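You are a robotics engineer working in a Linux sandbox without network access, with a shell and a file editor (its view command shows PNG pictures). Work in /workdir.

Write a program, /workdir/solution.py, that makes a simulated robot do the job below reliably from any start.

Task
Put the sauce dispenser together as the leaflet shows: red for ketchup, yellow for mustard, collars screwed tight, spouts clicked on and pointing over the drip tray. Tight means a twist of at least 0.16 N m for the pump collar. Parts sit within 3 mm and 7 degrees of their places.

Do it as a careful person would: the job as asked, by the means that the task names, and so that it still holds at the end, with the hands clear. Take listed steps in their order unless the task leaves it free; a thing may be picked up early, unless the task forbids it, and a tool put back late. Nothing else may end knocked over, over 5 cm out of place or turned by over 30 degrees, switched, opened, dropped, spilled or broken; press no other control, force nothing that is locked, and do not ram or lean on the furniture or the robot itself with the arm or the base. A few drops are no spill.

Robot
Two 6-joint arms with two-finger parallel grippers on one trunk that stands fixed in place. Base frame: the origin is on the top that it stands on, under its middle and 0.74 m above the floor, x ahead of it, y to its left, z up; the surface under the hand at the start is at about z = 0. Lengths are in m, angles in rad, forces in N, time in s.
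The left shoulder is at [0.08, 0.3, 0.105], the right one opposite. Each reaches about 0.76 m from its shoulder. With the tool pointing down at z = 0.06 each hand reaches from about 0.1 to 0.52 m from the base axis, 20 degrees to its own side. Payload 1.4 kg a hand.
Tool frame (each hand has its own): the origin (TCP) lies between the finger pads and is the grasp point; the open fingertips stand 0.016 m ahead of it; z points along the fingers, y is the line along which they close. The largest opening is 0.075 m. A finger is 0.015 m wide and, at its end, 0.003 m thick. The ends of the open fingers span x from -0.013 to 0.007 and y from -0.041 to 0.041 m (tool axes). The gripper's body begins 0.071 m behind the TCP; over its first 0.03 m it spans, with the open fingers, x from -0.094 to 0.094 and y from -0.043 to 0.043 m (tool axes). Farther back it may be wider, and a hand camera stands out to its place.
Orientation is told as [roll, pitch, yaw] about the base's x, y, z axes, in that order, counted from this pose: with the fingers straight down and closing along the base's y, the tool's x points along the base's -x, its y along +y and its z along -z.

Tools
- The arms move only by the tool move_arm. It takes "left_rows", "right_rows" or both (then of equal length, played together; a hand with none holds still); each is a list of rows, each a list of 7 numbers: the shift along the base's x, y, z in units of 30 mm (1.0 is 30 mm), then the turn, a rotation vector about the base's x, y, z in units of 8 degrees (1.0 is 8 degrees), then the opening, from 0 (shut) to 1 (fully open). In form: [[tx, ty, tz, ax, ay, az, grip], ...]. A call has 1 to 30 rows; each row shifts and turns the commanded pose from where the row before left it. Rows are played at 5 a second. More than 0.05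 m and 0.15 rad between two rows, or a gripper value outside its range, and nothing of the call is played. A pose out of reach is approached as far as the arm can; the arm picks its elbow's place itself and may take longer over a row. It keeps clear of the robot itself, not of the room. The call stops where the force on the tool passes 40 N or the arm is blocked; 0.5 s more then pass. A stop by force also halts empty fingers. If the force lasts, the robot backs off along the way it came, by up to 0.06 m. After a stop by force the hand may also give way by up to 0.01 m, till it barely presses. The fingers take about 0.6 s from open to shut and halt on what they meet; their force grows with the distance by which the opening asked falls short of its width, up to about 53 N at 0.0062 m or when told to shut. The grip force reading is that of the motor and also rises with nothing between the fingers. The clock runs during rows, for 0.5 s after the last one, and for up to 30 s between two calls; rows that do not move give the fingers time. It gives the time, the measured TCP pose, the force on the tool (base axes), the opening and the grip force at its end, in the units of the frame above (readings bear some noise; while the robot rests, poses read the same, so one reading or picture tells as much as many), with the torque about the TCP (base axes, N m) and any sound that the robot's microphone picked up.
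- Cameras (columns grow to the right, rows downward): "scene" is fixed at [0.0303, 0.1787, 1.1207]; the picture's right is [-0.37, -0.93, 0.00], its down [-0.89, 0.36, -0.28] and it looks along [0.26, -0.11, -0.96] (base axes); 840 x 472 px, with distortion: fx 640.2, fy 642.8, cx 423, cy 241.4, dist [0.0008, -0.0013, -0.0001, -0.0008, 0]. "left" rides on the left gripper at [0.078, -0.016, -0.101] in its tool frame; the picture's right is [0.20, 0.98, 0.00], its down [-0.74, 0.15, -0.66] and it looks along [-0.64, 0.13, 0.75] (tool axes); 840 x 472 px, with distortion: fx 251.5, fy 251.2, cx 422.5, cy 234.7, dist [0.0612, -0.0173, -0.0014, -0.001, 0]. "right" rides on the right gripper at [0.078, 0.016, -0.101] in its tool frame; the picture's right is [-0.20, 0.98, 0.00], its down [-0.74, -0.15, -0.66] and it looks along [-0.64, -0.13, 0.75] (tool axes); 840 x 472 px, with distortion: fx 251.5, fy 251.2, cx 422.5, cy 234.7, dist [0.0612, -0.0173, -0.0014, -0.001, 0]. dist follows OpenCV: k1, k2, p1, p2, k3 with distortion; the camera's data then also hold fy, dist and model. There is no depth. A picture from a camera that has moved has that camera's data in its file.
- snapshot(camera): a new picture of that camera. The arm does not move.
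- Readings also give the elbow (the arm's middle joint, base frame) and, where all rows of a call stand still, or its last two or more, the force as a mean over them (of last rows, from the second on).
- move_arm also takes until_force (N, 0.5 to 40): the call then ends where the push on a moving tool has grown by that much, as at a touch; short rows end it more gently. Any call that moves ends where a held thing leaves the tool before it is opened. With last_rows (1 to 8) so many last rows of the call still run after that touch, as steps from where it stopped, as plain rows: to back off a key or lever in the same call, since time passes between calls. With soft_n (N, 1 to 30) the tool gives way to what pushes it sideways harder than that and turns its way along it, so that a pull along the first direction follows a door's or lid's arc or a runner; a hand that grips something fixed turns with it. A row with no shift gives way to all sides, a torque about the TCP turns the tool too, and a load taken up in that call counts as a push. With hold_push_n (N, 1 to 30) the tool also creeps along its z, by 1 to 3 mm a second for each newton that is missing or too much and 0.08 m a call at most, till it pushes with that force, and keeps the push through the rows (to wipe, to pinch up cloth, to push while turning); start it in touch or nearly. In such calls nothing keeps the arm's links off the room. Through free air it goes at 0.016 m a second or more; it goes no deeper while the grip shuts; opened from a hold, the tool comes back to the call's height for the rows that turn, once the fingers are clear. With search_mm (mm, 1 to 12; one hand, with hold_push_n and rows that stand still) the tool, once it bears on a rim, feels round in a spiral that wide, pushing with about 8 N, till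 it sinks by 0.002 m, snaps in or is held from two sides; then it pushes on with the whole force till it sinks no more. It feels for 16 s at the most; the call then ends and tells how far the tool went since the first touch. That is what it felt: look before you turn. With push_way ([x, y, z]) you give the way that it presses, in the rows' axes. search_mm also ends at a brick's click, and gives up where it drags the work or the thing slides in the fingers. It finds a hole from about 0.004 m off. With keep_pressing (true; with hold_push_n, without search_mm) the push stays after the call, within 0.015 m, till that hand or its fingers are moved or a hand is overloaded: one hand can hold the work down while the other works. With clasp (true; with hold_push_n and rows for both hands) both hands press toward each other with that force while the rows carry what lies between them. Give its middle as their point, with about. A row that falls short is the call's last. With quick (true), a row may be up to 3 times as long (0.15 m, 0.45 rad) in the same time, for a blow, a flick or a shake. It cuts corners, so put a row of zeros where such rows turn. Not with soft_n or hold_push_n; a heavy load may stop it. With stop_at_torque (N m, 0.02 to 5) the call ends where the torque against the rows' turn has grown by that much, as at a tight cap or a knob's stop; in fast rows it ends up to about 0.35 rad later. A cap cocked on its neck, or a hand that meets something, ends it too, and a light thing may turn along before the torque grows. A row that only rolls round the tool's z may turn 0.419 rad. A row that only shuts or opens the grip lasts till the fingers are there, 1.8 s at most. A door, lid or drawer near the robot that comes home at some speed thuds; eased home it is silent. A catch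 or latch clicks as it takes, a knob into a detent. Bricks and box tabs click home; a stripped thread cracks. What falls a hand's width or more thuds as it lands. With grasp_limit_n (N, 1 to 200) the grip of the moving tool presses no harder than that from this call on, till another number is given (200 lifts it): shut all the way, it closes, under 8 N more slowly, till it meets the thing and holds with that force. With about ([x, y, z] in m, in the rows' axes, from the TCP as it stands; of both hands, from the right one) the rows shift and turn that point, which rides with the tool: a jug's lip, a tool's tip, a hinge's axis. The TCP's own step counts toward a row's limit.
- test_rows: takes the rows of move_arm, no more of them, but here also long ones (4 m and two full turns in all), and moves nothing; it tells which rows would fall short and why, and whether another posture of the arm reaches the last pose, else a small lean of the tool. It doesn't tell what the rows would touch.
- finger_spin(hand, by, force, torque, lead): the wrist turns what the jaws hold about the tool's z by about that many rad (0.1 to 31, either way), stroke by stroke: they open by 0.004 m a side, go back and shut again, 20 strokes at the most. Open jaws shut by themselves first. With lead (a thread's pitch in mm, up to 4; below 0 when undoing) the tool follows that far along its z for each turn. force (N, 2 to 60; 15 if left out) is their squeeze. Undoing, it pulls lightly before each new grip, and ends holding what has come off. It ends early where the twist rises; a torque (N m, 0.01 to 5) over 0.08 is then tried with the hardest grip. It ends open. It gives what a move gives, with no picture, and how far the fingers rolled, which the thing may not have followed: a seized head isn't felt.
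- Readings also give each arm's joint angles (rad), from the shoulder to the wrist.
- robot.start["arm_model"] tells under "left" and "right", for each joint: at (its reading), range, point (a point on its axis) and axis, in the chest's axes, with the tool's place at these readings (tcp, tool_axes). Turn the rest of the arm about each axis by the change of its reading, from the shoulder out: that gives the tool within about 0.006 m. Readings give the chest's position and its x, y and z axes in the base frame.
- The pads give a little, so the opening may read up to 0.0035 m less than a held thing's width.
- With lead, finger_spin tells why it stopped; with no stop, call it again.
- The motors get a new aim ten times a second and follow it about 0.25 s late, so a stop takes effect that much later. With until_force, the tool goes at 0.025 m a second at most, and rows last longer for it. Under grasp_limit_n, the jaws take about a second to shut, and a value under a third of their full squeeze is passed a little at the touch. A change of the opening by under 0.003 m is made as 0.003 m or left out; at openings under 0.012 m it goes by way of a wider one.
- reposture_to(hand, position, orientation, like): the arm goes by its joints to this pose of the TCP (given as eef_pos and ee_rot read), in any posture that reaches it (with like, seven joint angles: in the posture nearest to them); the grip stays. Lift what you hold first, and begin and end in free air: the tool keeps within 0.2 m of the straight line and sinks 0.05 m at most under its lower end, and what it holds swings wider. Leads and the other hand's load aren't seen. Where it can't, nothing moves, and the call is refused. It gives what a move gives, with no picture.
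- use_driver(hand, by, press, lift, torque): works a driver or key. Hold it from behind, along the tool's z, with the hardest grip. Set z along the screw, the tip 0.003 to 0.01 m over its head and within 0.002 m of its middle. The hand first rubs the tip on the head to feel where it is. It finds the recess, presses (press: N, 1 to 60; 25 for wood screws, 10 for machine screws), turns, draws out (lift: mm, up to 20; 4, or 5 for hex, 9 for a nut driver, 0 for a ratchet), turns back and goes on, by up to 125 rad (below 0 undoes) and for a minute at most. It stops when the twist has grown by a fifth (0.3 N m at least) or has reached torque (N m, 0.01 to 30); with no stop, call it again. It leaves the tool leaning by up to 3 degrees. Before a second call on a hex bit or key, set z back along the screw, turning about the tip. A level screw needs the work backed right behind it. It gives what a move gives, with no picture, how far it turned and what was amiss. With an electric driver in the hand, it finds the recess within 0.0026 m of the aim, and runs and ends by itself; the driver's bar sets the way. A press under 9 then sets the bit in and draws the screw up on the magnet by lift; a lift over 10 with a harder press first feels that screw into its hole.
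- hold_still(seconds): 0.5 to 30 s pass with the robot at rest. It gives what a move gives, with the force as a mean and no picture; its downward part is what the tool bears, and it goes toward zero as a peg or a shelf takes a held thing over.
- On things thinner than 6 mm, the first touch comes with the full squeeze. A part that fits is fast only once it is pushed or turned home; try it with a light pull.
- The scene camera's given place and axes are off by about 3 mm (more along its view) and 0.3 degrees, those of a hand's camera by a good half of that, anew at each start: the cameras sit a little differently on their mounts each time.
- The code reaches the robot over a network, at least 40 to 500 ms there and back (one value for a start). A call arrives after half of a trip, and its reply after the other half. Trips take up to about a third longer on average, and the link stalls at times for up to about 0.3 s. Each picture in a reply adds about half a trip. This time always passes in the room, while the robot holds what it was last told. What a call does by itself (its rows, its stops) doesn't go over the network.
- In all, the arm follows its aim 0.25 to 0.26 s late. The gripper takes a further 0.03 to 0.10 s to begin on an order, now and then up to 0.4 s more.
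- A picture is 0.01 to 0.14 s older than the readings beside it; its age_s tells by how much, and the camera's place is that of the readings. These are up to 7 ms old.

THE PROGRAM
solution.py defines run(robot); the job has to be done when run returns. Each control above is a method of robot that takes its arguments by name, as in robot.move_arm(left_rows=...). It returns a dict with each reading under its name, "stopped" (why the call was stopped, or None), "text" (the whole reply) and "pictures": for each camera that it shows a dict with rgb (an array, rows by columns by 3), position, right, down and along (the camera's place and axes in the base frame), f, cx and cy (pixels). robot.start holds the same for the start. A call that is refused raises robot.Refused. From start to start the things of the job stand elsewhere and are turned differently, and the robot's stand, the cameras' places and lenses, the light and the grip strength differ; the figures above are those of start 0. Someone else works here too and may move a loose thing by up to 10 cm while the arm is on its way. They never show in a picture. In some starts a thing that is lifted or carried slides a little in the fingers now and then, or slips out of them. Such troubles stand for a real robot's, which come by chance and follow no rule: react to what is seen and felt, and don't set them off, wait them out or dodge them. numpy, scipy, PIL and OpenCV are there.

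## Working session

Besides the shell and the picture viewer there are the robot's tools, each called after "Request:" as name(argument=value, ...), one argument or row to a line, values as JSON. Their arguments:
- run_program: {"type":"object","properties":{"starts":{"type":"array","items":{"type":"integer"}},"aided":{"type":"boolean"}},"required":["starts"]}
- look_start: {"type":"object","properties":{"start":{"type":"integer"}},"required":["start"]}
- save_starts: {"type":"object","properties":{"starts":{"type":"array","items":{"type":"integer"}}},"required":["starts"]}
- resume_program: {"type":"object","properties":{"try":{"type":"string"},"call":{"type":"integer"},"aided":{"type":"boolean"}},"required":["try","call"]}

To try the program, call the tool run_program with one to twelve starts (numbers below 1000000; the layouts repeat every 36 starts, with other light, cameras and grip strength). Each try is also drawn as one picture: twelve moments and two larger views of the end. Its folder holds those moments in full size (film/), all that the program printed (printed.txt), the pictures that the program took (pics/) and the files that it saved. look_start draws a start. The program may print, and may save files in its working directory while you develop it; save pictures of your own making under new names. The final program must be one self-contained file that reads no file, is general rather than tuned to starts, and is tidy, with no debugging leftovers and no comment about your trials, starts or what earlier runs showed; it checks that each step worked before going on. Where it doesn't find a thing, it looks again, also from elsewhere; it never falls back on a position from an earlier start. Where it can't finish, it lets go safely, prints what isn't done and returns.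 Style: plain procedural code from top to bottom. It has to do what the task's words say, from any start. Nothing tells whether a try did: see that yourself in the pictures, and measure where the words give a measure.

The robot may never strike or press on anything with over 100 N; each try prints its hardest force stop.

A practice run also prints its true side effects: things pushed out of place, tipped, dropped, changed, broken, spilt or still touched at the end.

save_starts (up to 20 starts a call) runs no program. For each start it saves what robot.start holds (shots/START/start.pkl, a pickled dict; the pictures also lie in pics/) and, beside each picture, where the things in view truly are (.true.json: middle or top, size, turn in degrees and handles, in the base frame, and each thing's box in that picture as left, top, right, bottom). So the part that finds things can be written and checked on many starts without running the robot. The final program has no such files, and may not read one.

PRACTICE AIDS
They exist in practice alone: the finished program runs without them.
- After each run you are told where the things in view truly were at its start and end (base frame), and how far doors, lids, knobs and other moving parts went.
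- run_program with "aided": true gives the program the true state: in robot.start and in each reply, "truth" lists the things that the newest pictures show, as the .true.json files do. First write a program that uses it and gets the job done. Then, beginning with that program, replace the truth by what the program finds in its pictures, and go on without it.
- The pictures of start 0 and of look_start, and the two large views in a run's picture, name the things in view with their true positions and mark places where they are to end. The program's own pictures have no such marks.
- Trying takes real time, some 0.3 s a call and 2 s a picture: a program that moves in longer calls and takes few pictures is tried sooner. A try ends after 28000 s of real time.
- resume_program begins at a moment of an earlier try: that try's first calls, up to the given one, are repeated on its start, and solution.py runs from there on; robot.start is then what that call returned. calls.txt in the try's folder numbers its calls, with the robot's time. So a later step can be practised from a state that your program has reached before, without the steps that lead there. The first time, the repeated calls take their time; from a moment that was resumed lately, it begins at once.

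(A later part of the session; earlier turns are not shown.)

```bash
cd /workdir && cat src/d_motion.py src/f_plan.py
```

```text
# ---------------------------------------------------------------- moving

def read_pose(reply, hand):
    axes = Rotation.from_euler("xyz", reply[hand + "_ee_rot"]).as_matrix()
    return pose(reply[hand + "_eef_pos"], axes) @ DOWN


def take_readings(reply):
    S.reply = reply
    S.snaps += "snap" in reply["text"] or "click" in reply["text"]
    for hand in SIDE:
        S.q[hand] = solve_joints(hand, read_pose(reply, hand))
        S.opening[hand] = reply[hand + "_opening"]
        if S.held[hand]:
            S.held[hand].T = tool_now(hand) @ S.held[hand].in_hand


def begin(robot):
    S.robot, S.snaps, S.scene_error, S.room = robot, 0, np.zeros(6), np.ones(MAP_SIZE)
    S.things, S.missing, S.ghosts, S.failed = [], [new_thing(*wanted) for wanted in WANTED], [], []
    S.dispenser = S.missing[0]
    S.q, S.opening, S.held, S.synced = {}, {}, dict.fromkeys(SIDE), dict.fromkeys(SIDE, False)
    S.grip = dict.fromkeys(SIDE, 1.0)
    S.kick = {hand: np.array([KICK, KICK]) for hand in SIDE}
    S.calibration = {hand: np.zeros(15) for hand in SIDE}
    S.slack = {hand: np.eye(4) for hand in SIDE}  # what the last picture showed of an arm's remaining error
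    take_readings(robot.start)
    S.home, S.command = dict(S.q), dict(S.q)
    S.mount = {hand: inv(read_pose(robot.start, hand)) @ camera_pose(robot.start["pictures"][hand]) for hand in SIDE}


def tool_now(hand):
    return tool_at(hand, S.q[hand])


def rows_through(hand, commands):
    """Rows of move_arm that take the commanded joint angles through the given ones."""
    rows, before = [], S.command[hand]
    for q in np.clip(commands, JOINT_LOW + 0.004, JOINT_HIGH - 0.004):
        for count in range(1, 200):
            poses = links(hand, np.linspace(before, q, count + 1))[-1]
            shifts = np.diff(poses[:, :3, 3], axis=0)
            turns = Rotation.from_matrix(poses[1:, :3, :3] @ np.swapaxes(poses[:-1, :3, :3], 1, 2)).as_rotvec()
            if norm(shifts, axis=1).max() < 0.048 and norm(turns, axis=1).max() < 0.145:
                break
        rows += np.c_[shifts / 0.03, turns / (8 * DEG), [S.grip[hand]] * count].tolist()
        before = q
    S.command[hand] = before
    return rows


def send(hand, commands, **options):
    """Plays joint commands. False if the call was cut short; the command is then no longer known."""
    rows = rows_through(hand, commands)
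    for k in range(0, len(rows), 30):
        take_readings(S.robot.move_arm(**{hand + "_rows": rows[k:k + 30]}, **options))
        if S.reply["stopped"] or "would meet" in S.reply["text"] or (abs(S.q[hand] - S.command[hand]) > 0.35).any():
            S.command, S.synced = dict(S.q), dict.fromkeys(SIDE, False)
            return False
    return True


def resync(hand):
    """Where the command isn't known: commands the pose that the hand has."""
    if S.synced[hand]:
        return
    q = np.clip(S.q[hand], JOINT_LOW + 0.05, JOINT_HIGH - 0.05)
    T = links(hand, q)[-1]
    angles = Rotation.from_matrix((T @ inv(DOWN))[:3, :3]).as_euler("xyz")
    try:
        take_readings(S.robot.reposture_to(hand=hand, position=T[:3, 3].tolist(), orientation=angles.tolist(),
                                           like=S.reply[hand + "_joint angles"]))
    except S.robot.Refused:
        return
    S.command[hand], S.synced[hand] = q, True


def leading(hand, path):
    """Commands for a path of joint readings, each leading its joint by the friction."""
    before, lead, commands = S.q[hand], np.zeros(6), []
    for q in path:
        moving = abs(q - before) > 2.5e-3
        lead = np.where(moving, np.sign(q - before) * FRICTION, lead)
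        before = np.where(moving, q, before)
        commands.append(q + lead)
    return np.array(commands + commands[-1:]) + DROOP


def follow(hand, path):
    """Moves along a path of joint readings. The last command lies where friction holds the joints best."""
    resync(hand)
    return send(hand, [*leading(hand, path), path[-1] + DROOP])


def relax(hand):
    resync(hand)
    send(hand, [S.q[hand] + DROOP])


def line_to(hand, goal, step=12 * MM):
    """Joint readings along the straight line to the goal, or None if it leaves the arm's reach."""
    start = tool_now(hand)
    whole = difference(goal, start)
    count = int(max(norm(whole[:3]) / step, norm(whole[3:]) / (6 * step))) + 1
    path = joints_for(hand, np.array([nudged(start, whole * min(k / (count - 0.6), 1)) for k in range(1, count + 1)]))
    return path if joint_room(path).min() > -0.03 else None


def glide(hand, goal, step=12 * MM):
    path = line_to(hand, goal, step)
    return path is not None and follow(hand, path)


def pulse(hand, steps):
    """Jogs joints by small steps: a short command past their stiction, then back to rest."""
    resync(hand)
    start, way = S.q[hand], np.sign(steps)
    which = (way > 0).astype(int), np.arange(6)
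    rest = start + DROOP + steps
    send(hand, [rest + way * S.kick[hand][which], rest])
    short = (start + steps - S.q[hand]) * way
    S.kick[hand][which] = np.clip(S.kick[hand][which] + np.clip(0.8 * short, -4e-3, 4e-3), 0.6 * KICK, 1.6 * KICK)


JOINT_SETS = [list(joints) for n in (1, 2, 3, 4) for joints in combinations(range(6), n)]


def trim(hand, goal, point, weights):
    """Brings a point of the tool nearer to where the goal pose has it, by the joints that do so most surely.

    weights (6x6) says how much each part of the error matters.
    """
    J = weights @ jacobian(hand, point)
    wanted = weights @ difference(goal @ shift(*point), tool_now(hand) @ shift(*point))
    options = []
    for joints in JOINT_SETS:
        steps = np.zeros(6)
        steps[joints] = np.linalg.lstsq(J[:, joints], wanted, rcond=None)[0]
        scatter = norm(J, axis=0) * (steps != 0) * (JUMP + 0.2 * abs(steps))
        options.append((norm(J @ steps - wanted) ** 2 + 0.5 * scatter @ scatter, steps))
    steps = min(options, key=lambda option: option[0])[1]
    pulse(hand, steps * min(1, 0.03 / abs(steps).max()))


def settle(hand, goal, within=1.5 * MM, tries=6):
    """Brings the tool to the goal by its readings. True if it gets that close."""
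    weights = np.diag([1, 1, 1, 0.03, 0.03, 0.03])
    for attempt in range(tries + 1):
        miss = norm(weights @ difference(goal, tool_now(hand)))
        if miss < within or attempt == tries:
            return miss < within
        S.synced[hand] &= attempt != 3
        if miss > 9 * MM:
            glide(hand, goal)
        else:
            trim(hand, goal, np.zeros(3), weights)


def set_grip(hand, opening, force=200):
    S.grip[hand] = float(np.clip(opening / FULL_OPENING, 0, 1))
    take_readings(S.robot.move_arm(**{hand + "_rows": [[0.0] * 6 + [S.grip[hand]]] * 2}, grasp_limit_n=force))



# ---------------------------------------------------------------- keeping clear

CELL, MAP_CORNER, MAP_SIZE = 0.01, np.array([0, -0.9, 0.005]), (100, 180, 36)
VOXELS = np.stack(np.indices(MAP_SIZE), -1) * CELL + MAP_CORNER
SURFACE_BALLS = {kind: np.insert(outline(kind, np.array([1, 0.3, 0.5]))[0][::5], 3, 2 * MM, axis=1) for kind in SHAPES}


def gap_to_things(centres, radii, skip=None):
    """For each ball, the gap to the nearest thing on the table; gaps over 6 cm aren't told apart."""
    radii = np.broadcast_to(radii, centres.shape[:-1])
    cells = np.clip(np.round((centres - MAP_CORNER) / CELL).astype(int), 0, np.subtract(MAP_SIZE, 1))
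    gap = S.room[tuple(np.moveaxis(cells, -1, 0))] + norm(centres - MAP_CORNER - cells * CELL, axis=-1) - CELL - radii
    for thing in S.things:
        near = norm(centres - middle_of(thing), axis=-1) < RADIUS[thing.kind] + radii + 0.06
        if thing is not skip and thing.state != "held" and near.any():
            gap[near] = np.minimum(gap[near], distance_to(thing.kind, apply(inv(thing.T), centres[near])) - radii[near])
    return np.minimum(gap, 0.06)


def gap_between(centres, radii, others, other_radii):
    squares = (centres ** 2).sum(-1)[..., None] - 2 * centres @ np.swapaxes(others, -1, -2) + (others ** 2).sum(-1)[..., None, :]
    return (np.sqrt(np.maximum(squares, 0)) - radii[:, None] - other_radii).min((-1, -2))


def clearance(hand, q, opening, skip=None, other_arm=False, at_work=False):
    """For each row of joint readings, the least gap between the arm (with what it holds) and all else.

    at_work, what it holds is left out, and the nearness of the table counts for less.
    """
    on_tool, held = hand_balls(hand, opening), S.held[hand]
    on_tool[2 * len(FINGER_BALLS):, 3] += 5 * MM
    if held and not at_work:
        on_tool = np.vstack([on_tool, np.c_[apply(held.in_hand, SURFACE_BALLS[held.kind][:, :3]), SURFACE_BALLS[held.kind][:, 3]]])
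    centres, radii = arm_balls(hand, q, on_tool)
    gap = gap_between(centres[:, ARM_BALL_COUNT:], radii[ARM_BALL_COUNT:], centres[:, :6], radii[:6] + 15 * MM)
    centres, radii = centres[:, 2:], radii[2:]
    gap = np.minimum(gap, gap_between(centres, radii, TRUNK_BALLS[:, :3], TRUNK_BALLS[:, 3] + 8 * MM))
    others, sizes = arm_balls(OTHER[hand], S.q[OTHER[hand]], hand_balls(OTHER[hand], FULL_OPENING))
    gap = np.minimum(gap, gap_between(centres, radii + 40 * MM, others[:2], sizes[:2]))
    if other_arm:
        gap = np.minimum(gap, gap_between(centres, radii + 25 * MM, others, sizes))
    over_table = (centres[..., 2] - radii + 2 * MM) * (4 if at_work else 1)
    return np.minimum(gap, np.minimum(over_table, gap_to_things(centres, radii, skip)).min(1))


def leg(a, b):
    return np.linspace(a, b, int(abs((b - a) * [1.5, 1.5, 1, 0.7, 0.6, 0.4]).max() / 0.04) + 2)


def find_path(hand, goal):
    """Joint readings that lead to the goal through free air, or None."""
    start = S.q[hand]
    ends = np.array([start, goal])
    places, gaps = tool_at(hand, ends)[:, :3, 3], clearance(hand, ends, S.opening[hand], other_arm=True)
    lifts = np.array([[0, 0, 0, 0], [0, -0.15, 0, 0], [0, -0.2, 0.15, 0], [0, -0.35, 0, 0], [0, -0.45, 0.35, 0], [0, -0.6, 0, 0],
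                      [0, 0, -0.3, 0], [0, -0.2, -0.4, 0], [0, -0.8, 0.4, 0], [0, -1, 0.3, 0], [0, -1.3, 0.6, 0]])
    outs, ins = (np.clip(np.vstack([q + np.pad(lifts, ((0, 0), (0, 2))), np.r_[q[0], TUCKED[1:]]]), np.minimum(JOINT_LOW + 0.05, q),
                         np.maximum(JOINT_HIGH - 0.05, q)) for q in ends)
    pairs = sorted(((a, b) for a in outs for b in ins), key=lambda p: norm(p[0] - start) + norm(p[1] - p[0]) + norm(goal - p[1]))
    for margin in (30 * MM, 15 * MM, 6 * MM):
        checked = {}

        def free(a, b):
            key = a.tobytes() + b.tobytes()
            if key not in checked:
                path = leg(a, b)
                away = norm(tool_at(hand, path)[:, None, :3, 3] - places, axis=2)
                needed = np.minimum(margin, (gaps - 3 * MM + away * margin / 0.12).min(1))
                checked[key] = (clearance(hand, path, S.opening[hand], other_arm=True) >= needed).all()
            return checked[key]

        for a, b in pairs:
            if free(start, a) and free(b, goal) and free(a, b):
                return [a, b, goal]
    return None


def travel(hand, goal):
    """Takes the arm to the given joint readings, round what is in the way."""
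    resync(hand)
    corners_of_path = find_path(hand, goal) if joint_room(goal) > -0.03 else None
    if corners_of_path is None:
        return False
    path, before = [], S.q[hand]
    for q in corners_of_path:
        if norm(q - before) > 1e-6:
            path += [before + (q - before) * share for share in (0.06, 0.94, 1)]
            before = q
    arrived = not path or follow(hand, path)
    S.synced[hand] = False  # the command drifts in long, fast moves
    return arrived


TUCKED = np.array([0, -0.75, 1.75, 1.2, 0, 0])


def park(hand, swings=(0.9, 0.5, 1.3, 0, -0.4)):
    """Folds the arm up, out of the other one's and the scene camera's way."""
    for swing in swings:
        goal = TUCKED + [swing * SIDE[hand], 0, 0, 0, 0, 0]
        if abs(S.q[hand] - goal).max() < 0.1:
            return True
        if clearance(hand, goal[None], S.opening[hand], other_arm=True)[0] > 30 * MM and travel(hand, goal):
            return True
    return False
```

```bash
cd /workdir && cat src/e_sight.py src/i_grasp.py
```

```text
# ---------------------------------------------------------------- pictures

FINGER_HULLS = [np.array(points) * MM for points in (
    [[7, 0, 16], [7, 3, 16], [-4, 0, 15], [-4, 3, 15], [8, 0, -15], [8, 7, -15], [-22, 0, -15], [-22, 7, -15]],
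    [[8, 0, -15], [8, 7, -15], [-22, 0, -15], [-22, 7, -15], [8, 25, -53], [8, 26, -70], [8, 0, -70], [-55, 0, -70],
     [-55, 26, -70]])]
BODY_HULL = corners(box([-94, -48, -110], [8, 48, -63]))


def camera_pose(picture):
    axes = np.array([picture["right"], picture["down"], picture["along"]]).T
    return pose(picture["position"], Rotation.from_matrix(axes).as_matrix())


def project(view, points):
    p = (points - view.T[:3, 3]) @ view.T[:3, :3]
    xy = p[..., :2] / np.maximum(p[..., 2:], 1e-3)
    x, y = xy[..., 0], xy[..., 1]
    k1, k2, p1, p2, k3 = view.dist
    r2 = np.minimum(x * x + y * y, 4.2)
    scale = 1 + r2 * (k1 + r2 * (k2 + r2 * k3))
    bent = np.stack([x * scale + 2 * p1 * x * y + p2 * (r2 + 2 * x * x),
                     y * scale + p1 * (r2 + 2 * y * y) + 2 * p2 * x * y], -1)
    return np.clip(bent * view.f + view.centre, -3000, 3000)


def depth_in(view, points):
    return (points - view.T[:3, 3]) @ view.T[:3, 2]


def at_pixels(image, pixels, outside=0):
    x, y = np.round(pixels[..., 0]).astype(int), np.round(pixels[..., 1]).astype(int)
    inside = (x >= 2) & (y >= 2) & (x < image.shape[1] - 2) & (y < image.shape[0] - 2)
    return np.where(inside, image[y * inside, x * inside], outside)


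def paint(mask, pixels):
    cv2.fillConvexPoly(mask, cv2.convexHull(np.round(pixels * 16).astype(np.int32)), 1, shift=4)


def robot_mask(view):
    """The pixels that the robot may cover."""
    mask = np.zeros(view.image.shape[:2], np.uint8)
    groups = [(TRUNK_BALLS[:, :3], TRUNK_BALLS[:, 3])]
    for hand in SIDE:
        centres, radii = arm_balls(hand, S.q[hand], hand_balls(hand, S.opening[hand]))
        if hand == view.camera:
            tool = view.T @ inv(nudged(S.mount[hand], S.calibration[hand][9:]))
            fingers = [(hull + [0, S.opening[hand] / 2, 0]) * [1, s, 1] for hull in FINGER_HULLS for s in (-1, 1)]
            for hull in fingers + [BODY_HULL]:
                paint(mask, project(view, apply(tool, hull)))
            centres, radii = centres[:6], radii[:6]
        else:
            radii = radii + np.where(np.arange(len(radii)) < ARM_BALL_COUNT, 15, 8) * MM
        groups.append((centres, radii))
        plate = base_of(hand) + CORNERS * [0.04, 0.105, 0.002]
        if depth_in(view, plate).min() > 0.02:
            paint(mask, project(view, plate))
    for centres, radii in groups:
        for centre, radius in zip(centres - view.T[:3, 3], radii):
            if centre @ view.T[:3, 2] > 1.2 * radius:
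                rim = CIRCLE[::3] @ axes_along(centre).T * radius / np.sqrt(1 - (radius / norm(centre)) ** 2)
                paint(mask, project(view, view.T[:3, 3] + centre + rim))
    return cv2.dilate(mask, np.ones((3, 3) if view.camera == "scene" else (7, 7))) > 0


def view_of(camera, picture):
    view = SimpleNamespace(camera=camera, image=cv2.GaussianBlur(picture["rgb"].astype(np.float32), (0, 0), 0.6),
                           f=np.array([picture["f"], picture.get("fy", picture["f"])]),
                           centre=np.array([picture["cx"], picture["cy"]]), dist=picture.get("dist", np.zeros(5)),
                           given=camera_pose(picture), tones=None)
    if camera == "scene":
        view.T = nudged(view.given, S.scene_error)
    else:
        view.q = S.q[camera] = solve_joints(camera, view.given @ inv(S.mount[camera]))
        view.T = camera_at(camera, view.q, S.calibration[camera])
        if S.held[camera]:
            S.held[camera].T = tool_now(camera) @ S.held[camera].in_hand
    view.robot = robot_mask(view)
    view.n = D.n  #DEV
    return view


def look(camera):
    return view_of(camera, S.robot.snapshot(camera=camera)["pictures"][camera])


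# ---------------------------------------------------------------- fitting shapes to edges

SWELL = {"spring": 1.0}  # by how many pixels a whole outline may look wider or narrower; a quarter for the rest
TRUST = 0.1  # neighbouring edge points err alike, so each counts for this much of a measurement
SHINY = ("ball", "spring")  # these mirror their surroundings and show few true edges


def in_the_way(view, points, but):
    """Which points other things hide."""
    eye, hidden = view.T[:3, 3], np.zeros(len(points), bool)
    rays = (points - eye) / norm(points - eye, axis=1, keepdims=True)
    for thing in S.things:
        near = norm(np.cross(rays, middle_of(thing) - eye), axis=1) < RADIUS[thing.kind]
        if thing is not but and near.any():
            back = inv(thing.T)
            hidden[near] |= hides(thing.kind, apply(back, points[near]), apply(back, eye))
    return hidden


def edge_offsets(view, pixels, normals, reach, outermost):
    """Along each normal: the distance to the likeliest edge in the picture, and its strength."""
    pitch = 0.5 if reach <= 6 else 1.0
    along = np.arange(-reach - 1, reach + 1.01, pitch)
    profile = 0
    for side in (-1, 0, 1):
        grid = ((pixels + side * normals[:, ::-1] * [1, -1])[:, None] + along[:, None] * normals[:, None]).astype(np.float32)
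        profile = profile + cv2.remap(view.image, grid, None, cv2.INTER_LINEAR, borderMode=cv2.BORDER_REPLICATE) / 3
    slope = norm(profile[:, 2:] - profile[:, :-2], axis=2) / (2 * pitch)
    before, here, after, along = slope[:, :-2], slope[:, 1:-1], slope[:, 2:], along[2:-2]
    merit = ((here >= before) & (here > after)) * np.sqrt(here)
    merit = np.minimum(merit, 3) * np.exp(along / 2 / reach) if outermost else merit * np.exp(-(along / reach) ** 2)
    best = np.arange(len(pixels)), merit.argmax(1)
    a, b, c = before[best], here[best], after[best]
    return along[best[1]] + pitch * np.clip(0.5 * (a - c) / np.minimum(a - 2 * b + c, -1e-6), -0.5, 0.5), b * (merit[best] > 0)


def sharp_edges(kind, points, steps, eye):
    """Of a part's edges, those with something farther off behind them: its silhouette, and the near inside of the tray's rim."""
    across = np.cross(steps, points - eye)
    sides = (points - eye) @ (across / norm(across, axis=1, keepdims=True)).T
    sharp = np.minimum(sides.max(0), -sides.min(0)) < 0.3 * MM
    if kind == "tray":
        inner = (abs(points[:, :2]) < POINTS[kind].max(0)[:2] - MM).all(1)
        sharp = np.where(inner, across[:, 2] * np.cross(steps, points)[:, 2] < 0, sharp)
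    return sharp


def edge_terms(view, thing, pivot, reach):
    """For the thing's visible edges: how they move as it shifts and turns about the pivot, and where the picture has them."""
    eye = apply(inv(thing.T), view.T[:3, 3])
    local, steps = outline(thing.kind, eye)
    points = apply(thing.T, local)
    pixels = project(view, points)
    seen = ~at_pixels(view.robot, pixels, True)
    if seen.sum() < 8:
        return None
    tangents = (project(view, points + 0.1 * steps @ thing.T[:3, :3].T) - pixels) * 10
    length = norm(tangents, axis=1) + 1e-9
    normals = tangents[:, ::-1] * [1, -1] / length[:, None]
    normals *= np.sign(((pixels - pixels.mean(0)) * normals).sum(1, keepdims=True))
    if thing.kind in ("tray", *SHINY):
        seen &= sharp_edges(thing.kind, local, steps, eye)
    seen[seen] = ~hides(thing.kind, local[seen], eye)
    seen[seen] = ~in_the_way(view, points[seen], thing)
    if seen.sum() < 8:
        return None
    points, pixels, normals = points[seen], pixels[seen], normals[seen]
    pull = np.stack([((project(view, points + 1e-5 * e) - pixels) * normals).sum(1) / 1e-5 for e in np.eye(3)], 1)
    offsets, strength = edge_offsets(view, pixels, normals, reach, thing.kind in SHINY)
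    return SimpleNamespace(J=np.c_[pull, np.cross(points - pivot, pull)], offsets=offsets, strength=strength,
                           points=points, pixels=pixels, normals=normals, spacing=np.minimum(length[seen] / 3, 1))


def all_edges(view, things, pivot, reach):
    found = [terms for terms in (edge_terms(view, thing, pivot, reach) for thing in things) if terms]
    return found and SimpleNamespace(**{name: np.concatenate([getattr(t, name) for t in found]) for name in vars(found[0])})


def edge_scorer(view, things):
    """The things' visible edge points, and a function that rates pixels for them by the edges that the picture has near there."""
    terms = all_edges(view, things, np.zeros(3), 2)
    if not terms:
        return np.zeros((0, 3)), lambda pixels: pixels.sum((-1, -2))
    dx, dy = (cv2.Sobel(view.image, -1, *d) / 8 for d in ((1, 0), (0, 1)))
    maps = [cv2.GaussianBlur(np.minimum(norm(dx * np.cos(a) + dy * np.sin(a), axis=2), 8), (0, 0), 3) for a in np.arange(4) * np.pi / 4]
    maps = np.array([m - across for m, across in zip(maps, maps[2:] + maps[:2])]) * ~view.robot
    bins = np.round(np.arctan2(terms.normals[::2, 1], terms.normals[::2, 0]) * 4 / np.pi).astype(int) % 4

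    def rate(pixels):
        x, y = np.moveaxis(np.clip(pixels, 0, np.array(maps.shape[:0:-1]) - 1).astype(int), -1, 0)
        return maps[bins, y, x] @ terms.spacing[::2]

    return terms.points[::2], rate


def confirmed(found):
    """The share of the expected edges that the picture shows."""
    return sum(t.spacing @ ((abs(t.offsets) < 0.9) & (t.strength > 2.5)) for t in found) / (1 + sum(t.spacing.sum() for t in found))


def robust(terms, residuals, reach):
    return terms.spacing * np.minimum(terms.strength / 8, 1) ** 2 / 0.6 ** 2 / (1 + (residuals / (0.35 * reach)) ** 2) ** 2


def refine(view, things, frame, doubt, start=np.zeros(6), reaches=(5, 3, 2, 2)):
    """The motion that lays the things, moved as one, over the picture's edges.

    doubt is the spread of its shift (mm) and turn (degrees) in the frame's axes, about the
    frame's origin. Also gives the share of the expected edges that the picture then confirms.
    """
    axes = np.kron(np.eye(2), frame[:3, :3])
    swell = SWELL.get(things[0].kind, 0.25)
    belief = block_diag(axes @ np.diag(np.multiply(doubt, [MM] * 3 + [DEG] * 3) ** -2) @ axes.T, swell ** -2)
    moved, x, match = SimpleNamespace(**vars(view)), np.array(start), 0.0
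    for reach in reaches:
        moved.T = frame @ inv(nudged(frame, x)) @ view.T
        terms = all_edges(moved, things, frame[:3, 3], reach)
        if not terms:
            break
        J, step = np.c_[terms.J, np.ones(len(terms.J))], np.zeros(7)
        for _ in range(4):
            weighted = J.T * robust(terms, terms.offsets - J @ step, reach) * TRUST
            step = np.linalg.solve(weighted @ J + belief, weighted @ terms.offsets - belief @ np.r_[x, 0])
        terms.offsets -= np.clip(step[6], -2 * swell, 2 * swell)
        x, match = x + step[:6], confirmed([terms])
    return nudged(frame, x) @ inv(frame), match


def likely_starts(view, things, frame, doubt):
    """Of many motions within about twice the doubt, some unlike ones that lay the things over edges."""
    points, rate = edge_scorer(view, things)
    spread = np.where(np.greater(doubt, 1), doubt, 0) * ([2 * MM] * 3 + [2 * DEG] * 3)
    steps = np.random.default_rng(0).normal(size=(4000, 6)) * spread @ np.kron(np.eye(2), frame[:3, :3].T)
    pixels = project(view, points + steps[:, None, :3] + np.cross(steps[:, None, 3:], points - frame[:3, 3]))
    chosen = []
    for k in np.argsort(-rate(pixels))[:150 if len(points) else 0]:
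        if len(chosen) < 8 and all(norm(pixels[k] - pixels[other], axis=1).mean() > 5 for other in chosen):
            chosen.append(k)
    return steps[chosen]


def refit(view, things, frame, doubt, start, enough=0.65):
    """refine(), but where the fit is poor it is tried again from other starts."""
    fits = [refine(view, things, frame, doubt, start, (7, 4, 2, 2))]
    if fits[0][1] < enough:
        fits += [refine(view, things, frame, np.multiply(doubt, 2), other, (7, 4, 2, 2)) for other in likely_starts(view, things, frame, doubt)]
        log("    refit", things[0].kind, np.round([fit[1] for fit in fits], 2))  #DEV
    best = max(fits, key=lambda fit: fit[1])
    return best if best[1] > fits[0][1] + 0.05 else fits[0]


def fit_near(view, thing, nominal, frame, doubt, enough=0.55):
    """Fits the thing to the picture, from where it is believed to be and drawn toward the nominal pose."""
    start = difference(thing.T @ inv(nominal) @ frame, frame)
    thing.T = nominal
    motion, match = refit(view, [thing], frame, doubt, start, enough)
    thing.T = motion @ nominal
    return match


# ---------------------------------------------------------------- choosing grasps

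TILTS = np.array([-55, -45, -35, -15, 0, 12, 24, 35, 45, 55, 65, 70, 75]) * DEG
SPINS = turn("z", np.arange(24) * 15 * DEG)
BACK_OFF, LIFT = 45 * MM, 35 * MM


def grips(places, tilts=TILTS, pad=(1, 0, 8)):
    """Tool poses with the pad on each place (a frame on the part, closing along its y), at each tilt."""
    tools = turn("y", -tilts) @ DOWN @ shift(*np.multiply(pad, -MM))
    return (np.reshape(places, (-1, 1, 4, 4)) @ tools).reshape(-1, 4, 4)


def part(kind, width, holds, alike, seat, entry, release, capture, force=200, slop=(1.5, 0.7, 1.5, 0.5, 2, 0.01), room=30):
    """How a part is handled.

    holds: tool poses in its frame. alike: the turns that leave it as it is.
    seat, entry, release: the height of its foot when it is home, where it meets its place, and where it is let go.
    capture: how far off it may be and still go in. slop: how it may shift and turn in the grip.
    room: by how much the fingers open beyond its width.
    """
    others = hand_balls("left", width * MM)[2 * len(FINGER_BALLS):]
    holds = holds[(distance_to(kind, apply(holds, others[:, :3])) - others[:, 3]).min(1) > 0]
    return kind, SimpleNamespace(width=width * MM, opening=min((width + room) * MM, FULL_OPENING), holds=holds, alike=alike,
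                                 seat=seat * MM, entry=entry * MM, release=release * MM, capture=capture * MM, force=force, slop=slop)


TRAY_HOLDS = grips([shift(0, -23 * MM, 19 * MM) @ spin @ shift(x * MM) for spin in SPINS[::12] for x in (-30, -45, -65, -82)]
                   + [shift(93 * MM, 0, 19 * MM) @ spin for spin in SPINS[6::12]], TILTS[3:])
SPOUT_HOLDS = grips(shift(z=14 * MM) @ turn("z", np.add.outer([90, 270], [0, -20, 20, -40, 40]) * DEG), TILTS[2:])
SPOUT_HOLDS = SPOUT_HOLDS[distance_to("spout", apply(SPOUT_HOLDS, hand_balls("left", 36 * MM)[:, :3])).min(1) > 1.5 * MM]
BALL_TURNS = (SPINS[:, None] @ shift(z=9.5 * MM) @ turn("y", -TILTS[2:]) @ shift(z=-9.5 * MM)).reshape(-1, 4, 4)
PARTS = dict([
    part("tray", 2, TRAY_HOLDS, SPINS[::12], 4, 17, 5, 2.5, slop=(1.5, 0.7, 1.5, 2, 2, 0.7), room=20),
    part("barrel", 36, grips(shift(z=93 * MM)), SPINS, 29, 104, 31, 2.4),
    part("ball", 19, grips(shift(z=9.5 * MM), np.zeros(1), (1, 0, 9.5)), BALL_TURNS, 33.5, 124, 128.5, 4, force=25, room=22),
    part("spring", 26, grips(shift(z=32 * MM)), SPINS, 55, 126, 108, 1.1, slop=(2, 1, 2, 1, 1, 0.01)),
    part("plunger", 13, grips(shift(z=68 * MM)), SPINS, 95, 126, 97, 2.4),
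    part("collar", 47.4, grips(shift(z=34 * MM)), SPINS, 92, 139, 102, 2.2),
    part("spout", 34, SPOUT_HOLDS, SPINS[:1], 163, 175, 164, 1.5, slop=(1.5, 0.7, 1.5, 0.5, 2, 2)),
])
FLANGE_TOP = 108 * MM
ROD_TOP = PARTS["spout"].entry


def approach_height(kind):
    """Where a part's foot comes to before it goes down to its place; a collar has to clear the rod."""
    return (ROD_TOP if kind == "collar" else PARTS[kind].entry) + 16 * MM


def strain(hand, tools, opening, skip):
    """How awkward each tool pose is; infinite where the hand can't go."""
    q = joints_for(hand, tools)
    room, cost = joint_room(q), np.full(len(tools), np.inf)
    can = room > 0.035
    if can.any():
        gap = clearance(hand, q[can], opening, skip, at_work=True)
        reach = norm(tools[can, :2, 3] - base_of(hand)[:2], axis=1)
        awkward = 0.03 / room[can] + 0.006 / (np.maximum(gap, 0) + 0.003) + 0.3 * q[can, 4] ** 2 + 0.05 * q[can, 5] ** 2 + reach ** 2
        cost[can] = np.where(gap > -4 * MM, awkward + 4 * ramp(-gap, 0, 4 * MM), np.inf)
    return cost


def ways_to_hold(hand, thing, T, rise, holds):
    """For each hold of the thing at pose T: the cost of its best version, and that tool pose.

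    The hand must also be able to back off, and to lift the thing by rise.
    """
    how = PARTS[thing.kind]
    tools = (T @ how.alike[:, None] @ holds).reshape(-1, 4, 4)
    cost = 0.5 * np.arccos(-tools[:, 2, 2].clip(-1, 1)) ** 2
    for failed in S.failed:
        cost += 0.5 * (failed.hand == hand) * (np.minimum(*[norm(tools - T, axis=(1, 2)) for T in (failed.take, failed.put)]) < 0.45)
    for poses, opening in ((tools, how.opening), (shift(z=rise) @ tools, how.width), (tools @ shift(z=-BACK_OFF), how.opening)):
        left = np.isfinite(cost)
        cost[left] += strain(hand, poses[left], opening, thing) / 2
    cost = cost.reshape(len(how.alike), -1)
    best = cost.argmin(0), np.arange(cost.shape[1])
    off_centre = norm(holds[:, :2, 3], axis=1) ** 2 * 100 * (thing.kind == "tray")
    return cost[best] + off_centre, tools.reshape(*cost.shape, 4, 4)[best]


def options(thing, T, rise=LIFT):
    return {hand: ways_to_hold(hand, thing, T, rise, PARTS[thing.kind].holds) for hand in SIDE}


def cheapest(thing, take, put, goal):
    """The best plan for one hand to take the thing and put it at the goal, from the options for each."""
    hand = min(SIDE, key=lambda hand: (take[hand][0] + put[hand][0]).min())
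    costs = take[hand][0] + put[hand][0]
    k = costs.argmin()
    return SimpleNamespace(thing=thing, hand=hand, cost=costs[k], take=take[hand][1][k], put=put[hand][1][k], goal=goal)


def free_spots(thing):
    """Poses in which the thing can be set down well clear of all else, the handiest first."""
    places = np.array([[x, y, 0] for x in np.arange(0.16, 0.53, 0.04) for y in np.arange(-0.52, 0.53, 0.04)])
    gap = gap_to_things(places + [0, 0, 0.015], np.ptp(POINTS[thing.kind][:, :2], axis=0).min() / 2, thing)
    reach = np.array([norm(places - base_of(hand), axis=1) for hand in SIDE])
    merit = 4 * gap - np.maximum(reach.max(0), 0.36) - 3 * np.maximum(0.22 - reach.min(0), 0)
    chosen = []
    for place in places[np.argsort(-merit)][np.sort(-merit) < 1]:
        if len(chosen) < 14 and all(norm(place - other) > 0.07 for other in chosen):
            spins = SPINS[::3] if thing.kind == "spout" else SPINS[:12:3] if thing.kind == "tray" else SPINS[:1]
            poses = shift(*place) @ (np.r_[spins, SPINS[::4] @ LYING[thing.kind]] if thing.kind in LYING and lying(thing.T) else spins)
            poses = poses[gap_to_things(apply(poses, SURFACE_BALLS[thing.kind][:, :3]), 0, thing).min(1) > 25 * MM]
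            chosen += [place] * bool(len(poses))
            yield from poses


def plan_detour(thing, take, put):
    """The best move to a spot on the table from which a hand can bring the thing to its place. Its cost counts both moves."""
    plans = []
    for spot in free_spots(thing):
        there = options(thing, spot)
        plans.append(cheapest(thing, take, there, spot))
        plans[-1].cost += 1 + min(cheapest(thing, there, put, None).cost, 20 + min(there[hand][0].min() for hand in SIDE))
    return plans


def plan_move(things, place):
    """The best plan to bring one of the things to the place, or on its way there."""
    kind = things[0].kind
    goal = S.dispenser.T @ PLACES[place] @ shift(z=PARTS[kind].release)
    ways = [(thing, options(thing, thing.T), options(thing, goal, approach_height(kind) - PARTS[kind].release)) for thing in things]
    plans = [cheapest(*way, goal) for way in ways]
    if min(plan.cost for plan in plans) > 6:
        plans += [plan for way in ways for plan in plan_detour(*way)]
    plan = min(plans, key=lambda plan: plan.cost)
    plan.direct = plan.goal is goal
    return plan
```

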